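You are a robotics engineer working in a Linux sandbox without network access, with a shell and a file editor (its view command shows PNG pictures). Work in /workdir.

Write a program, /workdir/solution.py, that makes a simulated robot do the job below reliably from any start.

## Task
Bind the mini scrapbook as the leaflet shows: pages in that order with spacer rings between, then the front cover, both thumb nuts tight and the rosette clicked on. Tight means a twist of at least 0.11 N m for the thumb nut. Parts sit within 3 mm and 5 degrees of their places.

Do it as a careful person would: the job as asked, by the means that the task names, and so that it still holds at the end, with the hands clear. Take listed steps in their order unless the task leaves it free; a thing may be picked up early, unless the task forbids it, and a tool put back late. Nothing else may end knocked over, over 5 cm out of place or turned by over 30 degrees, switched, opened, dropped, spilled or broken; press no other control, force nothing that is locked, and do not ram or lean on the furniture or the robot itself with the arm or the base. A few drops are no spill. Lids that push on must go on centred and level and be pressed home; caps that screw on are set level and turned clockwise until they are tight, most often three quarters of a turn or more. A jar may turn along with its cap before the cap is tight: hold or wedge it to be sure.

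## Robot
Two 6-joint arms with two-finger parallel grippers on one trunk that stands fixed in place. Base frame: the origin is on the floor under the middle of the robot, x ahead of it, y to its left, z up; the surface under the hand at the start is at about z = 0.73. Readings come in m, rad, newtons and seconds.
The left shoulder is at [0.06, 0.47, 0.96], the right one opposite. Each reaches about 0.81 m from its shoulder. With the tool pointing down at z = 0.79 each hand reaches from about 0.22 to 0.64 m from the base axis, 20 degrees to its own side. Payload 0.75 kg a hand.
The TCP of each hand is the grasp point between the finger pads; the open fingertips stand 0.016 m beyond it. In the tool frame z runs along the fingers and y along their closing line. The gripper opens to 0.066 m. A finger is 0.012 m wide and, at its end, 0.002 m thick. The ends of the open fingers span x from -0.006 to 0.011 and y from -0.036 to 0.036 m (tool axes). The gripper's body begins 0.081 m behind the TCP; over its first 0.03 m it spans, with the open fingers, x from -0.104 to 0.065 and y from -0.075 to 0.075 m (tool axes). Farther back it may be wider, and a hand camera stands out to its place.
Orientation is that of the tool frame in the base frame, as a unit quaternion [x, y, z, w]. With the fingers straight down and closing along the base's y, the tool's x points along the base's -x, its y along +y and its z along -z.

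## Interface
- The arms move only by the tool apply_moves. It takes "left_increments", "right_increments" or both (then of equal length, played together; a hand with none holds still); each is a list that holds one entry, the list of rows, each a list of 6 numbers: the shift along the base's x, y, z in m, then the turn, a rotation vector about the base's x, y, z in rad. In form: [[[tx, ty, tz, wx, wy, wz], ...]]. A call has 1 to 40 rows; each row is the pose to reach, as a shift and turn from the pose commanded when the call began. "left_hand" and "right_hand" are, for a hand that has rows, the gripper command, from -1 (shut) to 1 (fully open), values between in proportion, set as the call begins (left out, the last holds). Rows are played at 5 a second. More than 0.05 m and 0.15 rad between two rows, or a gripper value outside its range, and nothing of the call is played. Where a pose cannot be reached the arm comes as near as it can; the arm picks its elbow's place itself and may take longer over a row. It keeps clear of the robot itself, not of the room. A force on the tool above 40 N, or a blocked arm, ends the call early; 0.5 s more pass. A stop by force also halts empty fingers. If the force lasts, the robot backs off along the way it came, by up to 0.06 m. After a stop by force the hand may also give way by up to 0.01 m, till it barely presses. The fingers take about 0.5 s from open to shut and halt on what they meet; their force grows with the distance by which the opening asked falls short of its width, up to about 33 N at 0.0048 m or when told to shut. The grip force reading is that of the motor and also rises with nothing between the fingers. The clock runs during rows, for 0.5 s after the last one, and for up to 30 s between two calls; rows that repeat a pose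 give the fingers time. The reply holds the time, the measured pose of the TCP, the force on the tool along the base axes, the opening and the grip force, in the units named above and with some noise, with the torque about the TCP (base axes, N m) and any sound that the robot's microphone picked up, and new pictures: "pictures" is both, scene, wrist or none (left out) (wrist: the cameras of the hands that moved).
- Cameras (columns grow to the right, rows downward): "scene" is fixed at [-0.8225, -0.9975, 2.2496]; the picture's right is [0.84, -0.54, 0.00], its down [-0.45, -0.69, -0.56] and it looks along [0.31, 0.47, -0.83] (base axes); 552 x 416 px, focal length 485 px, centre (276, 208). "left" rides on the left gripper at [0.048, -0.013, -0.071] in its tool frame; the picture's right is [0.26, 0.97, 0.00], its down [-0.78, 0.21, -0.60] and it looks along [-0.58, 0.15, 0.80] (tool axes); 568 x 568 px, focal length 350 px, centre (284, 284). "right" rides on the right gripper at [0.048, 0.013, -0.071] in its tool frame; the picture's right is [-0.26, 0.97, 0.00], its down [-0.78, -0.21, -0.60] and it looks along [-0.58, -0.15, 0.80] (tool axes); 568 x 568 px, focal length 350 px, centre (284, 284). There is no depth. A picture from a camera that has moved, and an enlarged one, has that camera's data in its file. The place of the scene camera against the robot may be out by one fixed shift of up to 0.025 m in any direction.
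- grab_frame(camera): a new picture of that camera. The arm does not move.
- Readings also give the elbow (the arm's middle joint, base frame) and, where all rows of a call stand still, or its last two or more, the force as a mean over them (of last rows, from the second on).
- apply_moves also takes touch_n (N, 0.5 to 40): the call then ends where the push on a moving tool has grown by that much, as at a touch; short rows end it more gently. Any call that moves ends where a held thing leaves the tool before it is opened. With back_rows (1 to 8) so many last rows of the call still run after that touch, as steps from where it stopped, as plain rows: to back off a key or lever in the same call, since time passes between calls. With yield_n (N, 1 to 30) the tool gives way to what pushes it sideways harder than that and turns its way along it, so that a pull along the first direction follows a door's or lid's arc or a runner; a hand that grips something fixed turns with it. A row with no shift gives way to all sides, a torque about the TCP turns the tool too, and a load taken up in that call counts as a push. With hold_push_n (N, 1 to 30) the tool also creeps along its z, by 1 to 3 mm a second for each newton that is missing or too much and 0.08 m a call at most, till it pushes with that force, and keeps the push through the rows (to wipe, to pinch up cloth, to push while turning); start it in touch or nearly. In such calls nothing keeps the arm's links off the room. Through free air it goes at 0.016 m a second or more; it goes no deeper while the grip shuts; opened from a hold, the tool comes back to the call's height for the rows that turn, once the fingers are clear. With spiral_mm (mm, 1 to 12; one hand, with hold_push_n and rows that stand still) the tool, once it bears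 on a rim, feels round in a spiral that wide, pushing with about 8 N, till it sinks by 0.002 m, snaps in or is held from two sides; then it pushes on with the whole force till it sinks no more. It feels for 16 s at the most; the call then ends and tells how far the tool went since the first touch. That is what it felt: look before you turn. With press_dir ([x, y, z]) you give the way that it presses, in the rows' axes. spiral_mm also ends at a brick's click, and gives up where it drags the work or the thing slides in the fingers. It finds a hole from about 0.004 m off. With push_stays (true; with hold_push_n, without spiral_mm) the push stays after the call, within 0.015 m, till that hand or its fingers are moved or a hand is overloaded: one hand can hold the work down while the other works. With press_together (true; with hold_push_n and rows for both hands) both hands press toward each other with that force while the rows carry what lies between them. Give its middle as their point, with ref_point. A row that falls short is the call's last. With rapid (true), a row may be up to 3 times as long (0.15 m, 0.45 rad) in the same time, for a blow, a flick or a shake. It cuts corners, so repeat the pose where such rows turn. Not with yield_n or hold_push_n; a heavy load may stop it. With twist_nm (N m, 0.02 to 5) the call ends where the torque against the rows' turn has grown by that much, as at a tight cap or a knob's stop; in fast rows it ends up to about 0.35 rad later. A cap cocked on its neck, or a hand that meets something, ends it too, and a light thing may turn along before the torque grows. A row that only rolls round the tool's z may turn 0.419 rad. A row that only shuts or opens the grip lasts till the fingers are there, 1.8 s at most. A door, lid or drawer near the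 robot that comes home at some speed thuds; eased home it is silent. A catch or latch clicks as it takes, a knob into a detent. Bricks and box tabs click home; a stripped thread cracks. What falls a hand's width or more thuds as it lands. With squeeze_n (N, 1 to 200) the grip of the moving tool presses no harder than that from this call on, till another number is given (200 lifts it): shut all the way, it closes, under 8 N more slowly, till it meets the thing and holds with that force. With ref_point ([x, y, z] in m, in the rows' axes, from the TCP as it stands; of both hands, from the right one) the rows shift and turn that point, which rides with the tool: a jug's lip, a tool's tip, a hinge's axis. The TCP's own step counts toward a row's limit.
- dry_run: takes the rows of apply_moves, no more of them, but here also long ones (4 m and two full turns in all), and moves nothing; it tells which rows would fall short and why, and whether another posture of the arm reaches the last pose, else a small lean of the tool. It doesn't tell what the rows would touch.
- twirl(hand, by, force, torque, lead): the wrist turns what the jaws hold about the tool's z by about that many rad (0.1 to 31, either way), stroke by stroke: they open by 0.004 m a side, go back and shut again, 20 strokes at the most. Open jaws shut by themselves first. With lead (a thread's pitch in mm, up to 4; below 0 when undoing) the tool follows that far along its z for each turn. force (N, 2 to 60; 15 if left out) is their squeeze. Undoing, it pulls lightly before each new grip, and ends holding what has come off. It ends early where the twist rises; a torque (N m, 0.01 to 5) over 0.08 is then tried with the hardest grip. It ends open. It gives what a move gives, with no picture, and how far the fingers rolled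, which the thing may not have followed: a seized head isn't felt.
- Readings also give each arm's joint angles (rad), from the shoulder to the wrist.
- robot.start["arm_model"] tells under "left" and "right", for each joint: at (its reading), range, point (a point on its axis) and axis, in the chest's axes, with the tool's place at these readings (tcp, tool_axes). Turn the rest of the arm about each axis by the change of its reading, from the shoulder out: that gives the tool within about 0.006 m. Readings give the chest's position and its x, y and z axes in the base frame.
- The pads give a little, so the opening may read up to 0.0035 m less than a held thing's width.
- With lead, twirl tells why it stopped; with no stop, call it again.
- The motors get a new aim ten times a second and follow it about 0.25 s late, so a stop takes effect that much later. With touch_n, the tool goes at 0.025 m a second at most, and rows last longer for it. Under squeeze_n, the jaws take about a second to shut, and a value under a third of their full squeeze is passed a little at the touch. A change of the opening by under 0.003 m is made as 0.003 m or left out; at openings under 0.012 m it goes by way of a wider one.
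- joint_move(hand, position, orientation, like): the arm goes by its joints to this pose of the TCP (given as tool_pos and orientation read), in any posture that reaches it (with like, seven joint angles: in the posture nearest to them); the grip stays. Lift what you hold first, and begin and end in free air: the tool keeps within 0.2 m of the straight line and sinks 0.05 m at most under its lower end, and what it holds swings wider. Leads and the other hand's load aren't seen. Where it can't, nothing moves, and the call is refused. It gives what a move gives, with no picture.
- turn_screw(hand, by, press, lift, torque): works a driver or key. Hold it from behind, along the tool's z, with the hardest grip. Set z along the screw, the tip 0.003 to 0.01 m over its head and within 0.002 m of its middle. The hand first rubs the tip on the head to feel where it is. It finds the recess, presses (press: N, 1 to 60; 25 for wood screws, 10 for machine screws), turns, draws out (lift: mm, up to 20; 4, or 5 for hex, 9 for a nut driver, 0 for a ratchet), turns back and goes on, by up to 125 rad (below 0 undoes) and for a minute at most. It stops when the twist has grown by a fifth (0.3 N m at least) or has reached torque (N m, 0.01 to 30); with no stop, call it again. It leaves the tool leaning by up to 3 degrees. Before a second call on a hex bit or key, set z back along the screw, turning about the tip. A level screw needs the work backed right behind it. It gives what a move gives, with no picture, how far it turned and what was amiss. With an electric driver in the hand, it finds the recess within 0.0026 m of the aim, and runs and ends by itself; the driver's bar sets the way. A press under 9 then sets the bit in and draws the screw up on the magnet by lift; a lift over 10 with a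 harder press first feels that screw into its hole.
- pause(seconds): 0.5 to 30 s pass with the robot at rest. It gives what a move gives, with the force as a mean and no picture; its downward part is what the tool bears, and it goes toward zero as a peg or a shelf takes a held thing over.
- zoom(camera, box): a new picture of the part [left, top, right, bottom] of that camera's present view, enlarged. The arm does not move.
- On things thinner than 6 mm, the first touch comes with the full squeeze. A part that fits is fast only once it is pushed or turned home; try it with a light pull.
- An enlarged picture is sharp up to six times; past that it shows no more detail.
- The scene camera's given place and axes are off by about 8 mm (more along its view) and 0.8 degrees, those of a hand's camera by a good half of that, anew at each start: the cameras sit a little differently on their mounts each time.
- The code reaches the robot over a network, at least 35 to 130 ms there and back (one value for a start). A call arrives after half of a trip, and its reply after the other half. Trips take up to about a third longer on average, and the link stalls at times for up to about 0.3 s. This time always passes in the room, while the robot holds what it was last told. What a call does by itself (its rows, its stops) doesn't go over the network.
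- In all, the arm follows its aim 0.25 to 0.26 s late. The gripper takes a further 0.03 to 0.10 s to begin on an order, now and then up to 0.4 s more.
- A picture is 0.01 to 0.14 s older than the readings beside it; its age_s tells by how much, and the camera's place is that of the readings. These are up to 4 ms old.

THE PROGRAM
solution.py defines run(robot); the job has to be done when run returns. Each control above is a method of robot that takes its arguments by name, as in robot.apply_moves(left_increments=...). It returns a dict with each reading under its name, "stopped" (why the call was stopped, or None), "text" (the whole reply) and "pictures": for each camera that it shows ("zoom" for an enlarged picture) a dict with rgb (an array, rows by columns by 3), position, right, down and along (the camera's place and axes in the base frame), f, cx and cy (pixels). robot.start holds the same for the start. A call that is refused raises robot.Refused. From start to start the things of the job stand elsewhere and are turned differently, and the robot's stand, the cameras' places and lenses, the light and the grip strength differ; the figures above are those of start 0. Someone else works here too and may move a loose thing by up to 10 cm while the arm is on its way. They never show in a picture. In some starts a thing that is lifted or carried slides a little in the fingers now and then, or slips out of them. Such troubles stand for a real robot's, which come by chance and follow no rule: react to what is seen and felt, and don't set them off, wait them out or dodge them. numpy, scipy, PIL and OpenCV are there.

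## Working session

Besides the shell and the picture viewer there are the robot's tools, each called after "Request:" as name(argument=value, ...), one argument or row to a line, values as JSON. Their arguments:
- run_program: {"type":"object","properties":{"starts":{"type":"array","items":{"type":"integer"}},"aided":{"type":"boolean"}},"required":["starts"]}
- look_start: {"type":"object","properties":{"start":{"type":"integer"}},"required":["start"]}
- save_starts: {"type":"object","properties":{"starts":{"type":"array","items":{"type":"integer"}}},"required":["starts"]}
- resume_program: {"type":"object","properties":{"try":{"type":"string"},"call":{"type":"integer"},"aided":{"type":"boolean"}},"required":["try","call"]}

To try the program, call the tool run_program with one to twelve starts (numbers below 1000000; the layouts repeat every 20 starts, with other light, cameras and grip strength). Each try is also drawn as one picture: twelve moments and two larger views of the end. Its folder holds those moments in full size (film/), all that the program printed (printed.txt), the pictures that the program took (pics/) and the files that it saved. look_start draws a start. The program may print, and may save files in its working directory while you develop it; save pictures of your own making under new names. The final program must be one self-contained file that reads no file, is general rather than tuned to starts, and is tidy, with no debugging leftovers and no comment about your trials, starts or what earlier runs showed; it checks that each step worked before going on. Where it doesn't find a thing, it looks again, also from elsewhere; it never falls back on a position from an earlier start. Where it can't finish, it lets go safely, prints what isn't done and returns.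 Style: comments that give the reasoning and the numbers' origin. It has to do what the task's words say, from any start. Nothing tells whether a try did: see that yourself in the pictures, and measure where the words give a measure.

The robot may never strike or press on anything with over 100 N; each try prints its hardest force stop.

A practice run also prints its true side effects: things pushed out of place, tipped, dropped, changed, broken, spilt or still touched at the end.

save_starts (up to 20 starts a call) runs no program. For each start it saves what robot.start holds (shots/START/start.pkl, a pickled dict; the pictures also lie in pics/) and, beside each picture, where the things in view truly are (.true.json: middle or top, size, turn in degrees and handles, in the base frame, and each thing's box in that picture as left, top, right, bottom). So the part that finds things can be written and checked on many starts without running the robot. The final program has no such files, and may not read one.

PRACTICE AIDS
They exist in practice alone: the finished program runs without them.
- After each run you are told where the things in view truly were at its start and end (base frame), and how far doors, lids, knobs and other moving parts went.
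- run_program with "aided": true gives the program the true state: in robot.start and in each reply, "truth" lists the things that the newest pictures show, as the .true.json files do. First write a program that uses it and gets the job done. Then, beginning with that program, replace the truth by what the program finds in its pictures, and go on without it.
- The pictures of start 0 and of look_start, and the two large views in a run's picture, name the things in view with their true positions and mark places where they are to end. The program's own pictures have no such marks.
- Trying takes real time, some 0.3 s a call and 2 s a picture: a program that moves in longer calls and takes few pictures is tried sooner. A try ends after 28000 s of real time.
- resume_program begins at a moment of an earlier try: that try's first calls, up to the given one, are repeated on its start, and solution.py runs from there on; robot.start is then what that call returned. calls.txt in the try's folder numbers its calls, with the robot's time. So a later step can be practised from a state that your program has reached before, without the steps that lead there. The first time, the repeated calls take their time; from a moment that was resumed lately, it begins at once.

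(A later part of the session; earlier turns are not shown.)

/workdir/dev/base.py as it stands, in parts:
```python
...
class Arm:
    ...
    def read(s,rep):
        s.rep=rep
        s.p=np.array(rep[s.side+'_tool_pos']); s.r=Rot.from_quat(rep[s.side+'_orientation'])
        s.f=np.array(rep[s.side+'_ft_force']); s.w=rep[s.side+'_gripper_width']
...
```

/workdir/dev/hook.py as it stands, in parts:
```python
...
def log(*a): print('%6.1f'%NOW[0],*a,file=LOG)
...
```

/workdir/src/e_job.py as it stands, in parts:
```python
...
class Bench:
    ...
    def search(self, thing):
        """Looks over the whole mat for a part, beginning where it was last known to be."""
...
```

```bash
cd /workdir && python3 - <<'EOF'
import re,glob
for f in sorted(glob.glob('runs/0[23]*_start*/log.txt')):
    L=open(f).read().split('\n'); part='';last='';closed=0
    for i,l in enumerate(L):
        m=re.search(r'> pick (.*)',l)
        if m: part=m.group(1)
        m=re.search(r'> (\w+)',l)
        if m and '->' not in l: last=m.group(1)
        if 'width 0.0' in l: closed=float(l.split()[0])
        if 'left the tool' in l and part!='rosette' and last not in('run_down','tighten','stance'):
            nxt=next((x for x in L[i:i+14] if 'TRUTH' in x),'')
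            print(f[5:-8],part,last,'%.1f s after closing'%(float(l.split()[0])-closed),l[12:32],nxt[13:90])
EOF
for s in 126 135 138 139 123; do echo == $s; awk '/> square/{p=1} p{print} /< square/{p=0}' runs/037_start$s/log.txt | grep -E "BOOK|MOVE|see front|square" | awk '/BOOK/{n++; if(n%2==1) next} {print}' | sed -e 's/,-\?[0-9]*|/|/g' -e 's/|0\b//g' | cut -c1-150 | awk '/MOVE/{m++; if(m%4==3||m%4==0) next} {print}' | head -20; done
```

```text
030_start5 yellow page thread 4.5 s after closing stopped in row 5 (le page(478,176,759|-92|0)
030_start9 blue page thread 4.1 s after closing stopped in row 5 (le page(382,134,759|-88|0)
030_start9 spacer ring thread 13.6 s after closing stopped in row 1 (ri ring(546,-19,805|-64|2)
035_start7 front cover thread 3.3 s after closing stopped in row 4 (le cover(382,183,758|-92|0)
037_start121 blue page thread 4.4 s after closing stopped in row 6 (le page(308,100,759|-88|11)
037_start139 green page thread 4.0 s after closing stopped in row 6 (ri page(302,-227,759|-93|0)
== 126
1047.9 > square
1050.7    MOVE 755:528|-90 764:529|-89 773:528|-89 778:528|-89 782:527|-89 791:529|-87 799:530|-87 pad [45.3 10.9 88.6] lean 21
1062.2    BOOK 755:528|-90 764:528|-88 773:528|-89 778:527|-89 782:527|-89 791:528|-87 799:530|-87 pad [45.2  9.9 47.4]
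1071.4    BOOK 755:528|-90 764:529|-89 773:528|-89 778:528|-89 782:527|-89 791:529|-87 799:530|-87 pad [45.6 10.  40.1]
1080.7    BOOK 755:528|-90 764:529|-89 773:529|-89 778:528|-89 782:528|-89 791:529|-88 799:530|-87 pad [44.2  9.3 29.6]
1085.9    BOOK 755:527|-90 764:528|-89 773:528|-89 778:527|-90 782:527|-89 791:528|-88 799:530|-87 pad [44.3  8.9 20.9]
1090.2    BOOK 755:527|-90 764:528|-89 773:528|-89 778:527|-90 782:527|-89 791:528|-88 799:530|-87 pad [44.7  9.3 14.3]
1091.4    MOVE 755:527|-90 764:528|-89 773:528|-89 778:527|-90 782:527|-89 791:528|-88 799:530|-87 pad [43.5  9.1 47.2] lean 21
1093.1    r see front cover 0.78 [ 2.5  0.2 -1.1] 1.9
1104.3    BOOK 755:527|-90 764:528|-89 773:528|-89 778:527|-90 782:527|-89 791:528|-88 799:530|-88 pad [42.9 10.  48.3]
1113.5    BOOK 755:527|-90 764:528|-89 773:528|-89 778:527|-90 782:527|-89 791:528|-88 799:529|-88 pad [45.3 10.4 41. ]
1121.9    BOOK 755:528|-90 764:529|-89 773:528|-90 778:528|-90 782:527|-89 791:529|-88 799:530|-88 pad [43.8 11.  31. ]
1131.3    BOOK 755:528|-90 764:529|-89 773:528|-89 778:528|-90 782:528|-89 791:529|-88 799:530|-88 pad [43.5 11.6 21.6]
1136.1    BOOK 755:527|-90 764:528|-89 773:528|-89 778:527|-90 782:527|-89 791:528|-88 799:530|-88 pad [43.7 10.8 13.4]
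1137.2    MOVE 755:527|-90 764:528|-89 773:528|-89 778:527|-90 782:527|-89 791:528|-88 799:530|-88 pad [44.2 10.3 47.3] lean 21
1139.0    MOVE 755:527|-90 764:528|-89 773:528|-89 778:527|-90 782:527|-89 791:528|-88 799:530|-88 pad [ 43.3 -48.1  98. ] lean 21
1139.0    r see front cover 0.77 [ 2.3 -1.4 -0.8] 2.2
1152.7    BOOK 755:527|-90 764:528|-89 773:528|-89 778:527|-90 782:527|-89 791:528|-88 799:530|-88 pad [44.  11.7 49.4]
1158.0    BOOK 755:527|-90 764:528|-89 773:528|-89 778:527|-90 782:527|-89 791:528|-88 799:530|-88 pad [44.4 10.8 39. ]
1167.2    BOOK 755:528|-90 764:529|-89 773:528|-89 778:528|-90 782:528|-89 791:529|-88 799:530|-88 pad [45.  11.7 30.9]
== 135
1053.6 > square
1056.1    MOVE 755:528|-89 764:527|-89 773:528|-88 778:528|-89 782:527|-89 791:528|-89 799:526|-90 pad [-166.2  368.9  153.9] lean 0
1059.9    MOVE 755:528|-89 764:527|-89 773:528|-88 778:528|-89 782:527|-89 791:528|-89 799:526|-90 pad [46.7  4.8 85.7] lean 32
1070.1    BOOK 755:528|-89 764:527|-89 773:528|-88 778:528|-89 782:528|-89 791:528|-89 799:526|-90 pad [43.5 11.  50.1]
1079.7    BOOK 755:528|-89 764:527|-89 773:528|-88 778:527|-89 782:527|-89 791:528|-89 799:526|-90 pad [43.3 10.  36.8]
1084.0    BOOK 755:528|-90 764:527|-90 773:528|-89 778:527|-90 782:527|-90 791:527|-90 799:526|-90 pad [44.1  9.6 32.5]
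1087.1    r see front cover 0.84 [-2.   1.4 -1.3] 0.3
1089.1    MOVE 755:528|-90 764:527|-90 773:528|-89 778:527|-90 782:527|-90 791:527|-90 799:526|-90 pad [45.3  5.6 82.8] lean 32
1098.8    BOOK 755:528|-90 764:527|-90 773:528|-89 778:528|-90 782:528|-90 791:528|-90 799:526|-91 pad [43.6 10.9 49.2]
1107.4    BOOK 755:528|-90 764:527|-90 773:528|-89 778:527|-90 782:527|-90 791:528|-90 799:526|-91 pad [44.  11.2 40.9]
1112.5    BOOK 755:528|-90 764:527|-90 773:528|-89 778:527|-90 782:527|-90 791:527|-90 799:526|-91 pad [42.3 10.  28.6]
1120.9    BOOK 755:528|-90 764:526|-90 773:528|-89 778:527|-90 782:527|-90 791:527|-90 799:526|-91 pad [44.1 10.1 23.1]
1127.2    BOOK 755:528|-90 764:527|-90 773:528|-89 778:528|-90 782:528|-90 791:528|-90 799:526|-91 pad [42.6 11.1 12.3]
1128.4    MOVE 755:528|-90 764:527|-90 773:528|-89 778:528|-90 782:528|-90 791:528|-90 799:526|-91 pad [44.2 10.5 48.7] lean 34
1130.3    r see front cover 0.82 [-1.5  1.8 -1.3] 0.4
1142.9    BOOK 755:528|-90 764:527|-90 773:528|-89 778:528|-90 782:528|-90 791:528|-90 799:526|-91 pad [43.8 11.6 47.6]
1152.1    BOOK 755:528|-90 764:527|-90 773:528|-89 778:527|-90 782:527|-90 791:527|-90 799:526|-90 pad [43.7 11.4 37.9]
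1156.5    BOOK 755:528|-90 764:527|-90 773:528|-89 778:528|-90 782:527|-90 791:528|-90 799:526|-91 pad [43.9 11.6 34.3]
1157.6    MOVE 755:528|-90 764:527|-90 773:528|-89 778:528|-90 782:527|-90 791:528|-90 799:526|-91 pad [44.7 10.2 67.6] lean 34
1159.3    MOVE 755:528|-90 764:527|-90 773:528|-89 778:528|-90 782:527|-90 791:528|-90 799:526|-91 pad [ 43.7 -50.1  98.3] lean 34
== 138
 984.8 > square
 987.4    MOVE 755:478|-90 764:476|-92 773:476|-91 778:477|-90 782:477|-91 791:477|-90 799:478|-89 pad [-104.1  360.8  156.8] lean 0
 991.5    MOVE 755:478|-90 764:476|-92 773:476|-91 778:477|-90 782:477|-91 791:477|-90 799:478|-89 pad [48.   8.5 93.4] lean 33
1003.1    BOOK 755:478|-90 764:476|-92 773:476|-91 778:477|-90 782:477|-91 791:477|-90 799:478|-89 pad [43.6 11.4 50.9]
1008.8    BOOK 755:478|-90 764:476|-92 773:476|-91 778:477|-90 782:477|-91 791:477|-90 799:477|-89 pad [43.7 10.2 38.8]
1013.6    BOOK 755:477|-90 764:476|-91 773:476|-91 778:477|-90 782:477|-91 791:477|-90 799:477|-89 pad [42.9  9.9 31.2]
1018.5    BOOK 755:478|-89 764:477|-91 773:477|-90 778:478|-89 782:477|-90 791:477|-89 799:478|-89 pad [43.5  9.5 24.5]
1024.3    BOOK 755:478|-89 764:477|-91 773:477|-90 778:478|-89 782:477|-90 791:477|-89 799:478|-89 pad [43.6 10.  15.3]
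1027.6    r see front cover 0.84 [ 0.9  1.3 -1.6] 0.6
1029.9    MOVE 755:478|-89 764:477|-91 773:477|-90 778:478|-89 782:477|-90 791:477|-89 799:478|-89 pad [46.6  8.2 90. ] lean 33
1039.9    BOOK 755:478|-89 764:476|-91 773:477|-90 778:478|-89 782:477|-90 791:477|-89 799:478|-89 pad [43.9 10.9 48.6]
1044.8    BOOK 755:478|-89 764:476|-91 773:477|-90 778:478|-89 782:477|-90 791:477|-89 799:477|-89 pad [43.9 11.  41.1]
1050.5    BOOK 755:478|-89 764:477|-91 773:477|-90 778:478|-89 782:477|-90 791:477|-89 799:478|-89 pad [43.8 11.3 31. ]
1056.1    BOOK 755:478|-89 764:477|-91 773:477|-90 778:478|-89 782:477|-90 791:477|-89 799:478|-89 pad [43.1 10.2 21.3]
1060.9    BOOK 755:478|-89 764:477|-91 773:477|-90 778:478|-89 782:477|-90 791:477|-89 799:478|-89 pad [43.6 10.6 15.5]
1062.3    MOVE 755:478|-89 764:477|-91 773:477|-90 778:478|-89 782:477|-90 791:477|-89 799:478|-89 pad [44.5 10.8 53.3] lean 34
1064.2    r see front cover 0.84 [ 0.8  1.  -1.7] 0.5
1064.2 < square
== 139
 907.5 > square
 910.0    MOVE 755:428|-91 764:426|-91 773:426|-91 778:427|-90 782:425|-92 791:425|-92 799:428|-89 pad [43.1 10.2 86.6] lean 6
 917.7    MOVE 755:428|-91 764:426|-91 773:426|-91 778:427|-90 782:425|-92 791:425|-92 799:428|-89 pad [44.1 11.  86.7] lean 6
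 927.1    BOOK 755:427|-91 764:426|-91 773:426|-91 778:427|-90 782:424|-92 791:425|-91 799:428|-88 pad [44.7  8.9 49.1]
 935.8    BOOK 755:428|-91 764:427|-91 773:426|-90 778:428|-90 782:425|-92 791:425|-91 799:429|-88 pad [43.9  8.9 40.4]
 945.4    BOOK 755:428|-90 764:427|-90 773:427|-90 778:428|-90 782:425|-92 791:426|-91 799:429|-88 pad [43.7  9.2 29.7]
 954.8    BOOK 755:428|-90 764:427|-91 773:427|-90 778:428|-90 782:425|-92 791:426|-91 799:429|-88 pad [43.5 10.1 23.7]
 960.1    BOOK 755:428|-91 764:426|-91 773:426|-90 778:427|-90 782:425|-92 791:425|-91 799:428|-89 pad [44.7  9.8 12.8]
 963.2    r see front cover 0.82 [ 1.6  1.1 -1. ] 0.8
 963.2 < square
== 123
 903.7 > square
 906.0    MOVE 755:428|-91 764:429|-90 773:427|-91 778:428|-91 782:427|-91 791:428|-91 799:427|-91 pad [-50.2 389.  159.4] lean 0
 909.8    MOVE 755:428|-91 764:429|-90 773:427|-91 778:428|-91 782:427|-91 791:428|-91 799:427|-91 pad [45.4  6.5 83.3] lean 7
 926.6    BOOK 755:428|-91 764:429|-90 773:427|-91 778:428|-91 782:428|-91 791:428|-91 799:427|-91 pad [44.2  9.8 49.1]
 934.5    BOOK 755:428|-91 764:429|-90 773:427|-91 778:428|-91 782:427|-91 791:428|-91 799:427|-91 pad [44.4 10.3 41.5]
 938.0    BOOK 755:428|-91 764:429|-90 773:427|-91 778:428|-91 782:427|-91 791:428|-91 799:427|-91 pad [43.7  8.8 35.7]
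 940.8    MOVE 755:428|-91 764:429|-90 773:427|-91 778:428|-91 782:427|-91 791:428|-91 799:427|-91 pad [ 47.2 -50.2  99.3] lean 8
 940.8    r see front cover 0.88 [-0.8  1.  -1.5] 0.5
 942.4    MOVE 755:428|-91 764:429|-90 773:427|-91 778:428|-91 782:427|-91 791:428|-91 799:427|-91 pad [47.   8.4 87. ] lean 8
 951.9    BOOK 755:428|-91 764:429|-90 773:427|-91 778:428|-91 782:428|-91 791:428|-91 799:427|-91 pad [44.3 10.4 47.8]
 957.3    BOOK 755:428|-91 764:429|-90 773:427|-91 778:428|-91 782:427|-91 791:428|-91 799:427|-91 pad [45.5  9.8 38.5]
 962.4    BOOK 755:428|-91 764:429|-90 773:427|-91 778:428|-91 782:428|-91 791:428|-91 799:427|-91 pad [44.7 10.4 31.4]
 967.6    BOOK 755:428|-91 764:429|-90 773:427|-91 778:428|-91 782:428|-91 791:428|-91 799:427|-91 pad [44.3 10.2 19.7]
 976.8    BOOK 755:428|-91 764:429|-90 773:427|-91 778:428|-91 782:427|-91 791:428|-91 799:427|-91 pad [45.1 10.2 14.6]
 979.7    r see front cover 0.88 [-0.8  1.3 -1.3] 1.2
 979.7 < square
```

```bash
cd /workdir && wc -l src/*.py && cat build.sh && ls dev runs | head -150
```

```text
036: FULL aided run 12/12 bound (starts 100,101,102,106,107,109,110,113,115,116,118,119), 65 min. Page centres up to ~3 mm off the jig (101,119,106) -> consider squaring.
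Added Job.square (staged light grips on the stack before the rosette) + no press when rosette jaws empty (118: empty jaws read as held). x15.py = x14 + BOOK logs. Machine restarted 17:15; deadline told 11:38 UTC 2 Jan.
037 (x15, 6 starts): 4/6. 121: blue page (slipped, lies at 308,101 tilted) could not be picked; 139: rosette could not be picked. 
   79 src/a_geom.py
  475 src/b_vision.py
  107 src/c_find.py
  511 src/d_arm.py
  175 src/e_job.py
  393 src/f_work.py
   56 src/z_run.py
 1796 total
#!/bin/sh
cd /workdir; cat src/[a-z]_*.py > solution.py; if [ -n "$1" ]; then cat dev/hook.py "$@" >> solution.py; fi; python3 -m py_compile solution.py
dev:
G.pkl
a.png
b.png
ba.py
ba2.py
ba3.py
base.py
brief.sh
ed.py
fing.py
fing2.py
hook.py
kin.py
lift.py
m0.png
m1.png
m2.png
m3.png
m4.png
montage.py
o.txt
off.py
offj.py
poses0.pkl
poses10.pkl
poses6.pkl
sheet.py
src_old
src_s5
src_s6
src_s8
src_s9
t1.py
t10.py
t11.py
t12.py
t13.py
t14.py
t15.py
t16.py
t17.py
t18.py
t19.py
t2.py
t20.py
t21.py
t22.py
t23.py
t24.py
t3.py
t4.py
t5.py
t6.py
t7.py
t8.py
t9.py
true0.pkl
true10.pkl
true6.pkl
v0.py
v1.py
views.py
x1.py
x10.py
x11.py
x12.py
x13.py
x14.py
x15.py
x2.py
x3.py
x4.py
x5.py
x6.py
x7.py
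x8.py
x9.py

runs:
003_start0
004_start0
005_start0
005_start10
005_start6
006_start0
007_start0
008_start0
009_start0
010_start0
011_start0
012_start0
013_start0
014_start0
015_start0
016_start0
017_start0
018_start0
019_start0
020_start0
021_start0
022_start0
023_start0
024_start0
024_start1
024_start6
025_start0
025_start2
025_start6
026_start0
026_start1
026_start15
026_start6
027_start0
027_start1
027_start15
027_start6
028_start0
028_start1
028_start15
028_start6
029_start0
029_start1
029_start15
029_start6
030_start10
030_start15
030_start16
030_start18
030_start19
030_start2
030_start3
030_start4
030_start5
030_start6
030_start7
030_start9
031_start0
031_start1
031_start10
031_start11
031_start12
031_start15
031_start18
031_start19
031_start2
031_start3
031_start6
031_start9
032_start0
```

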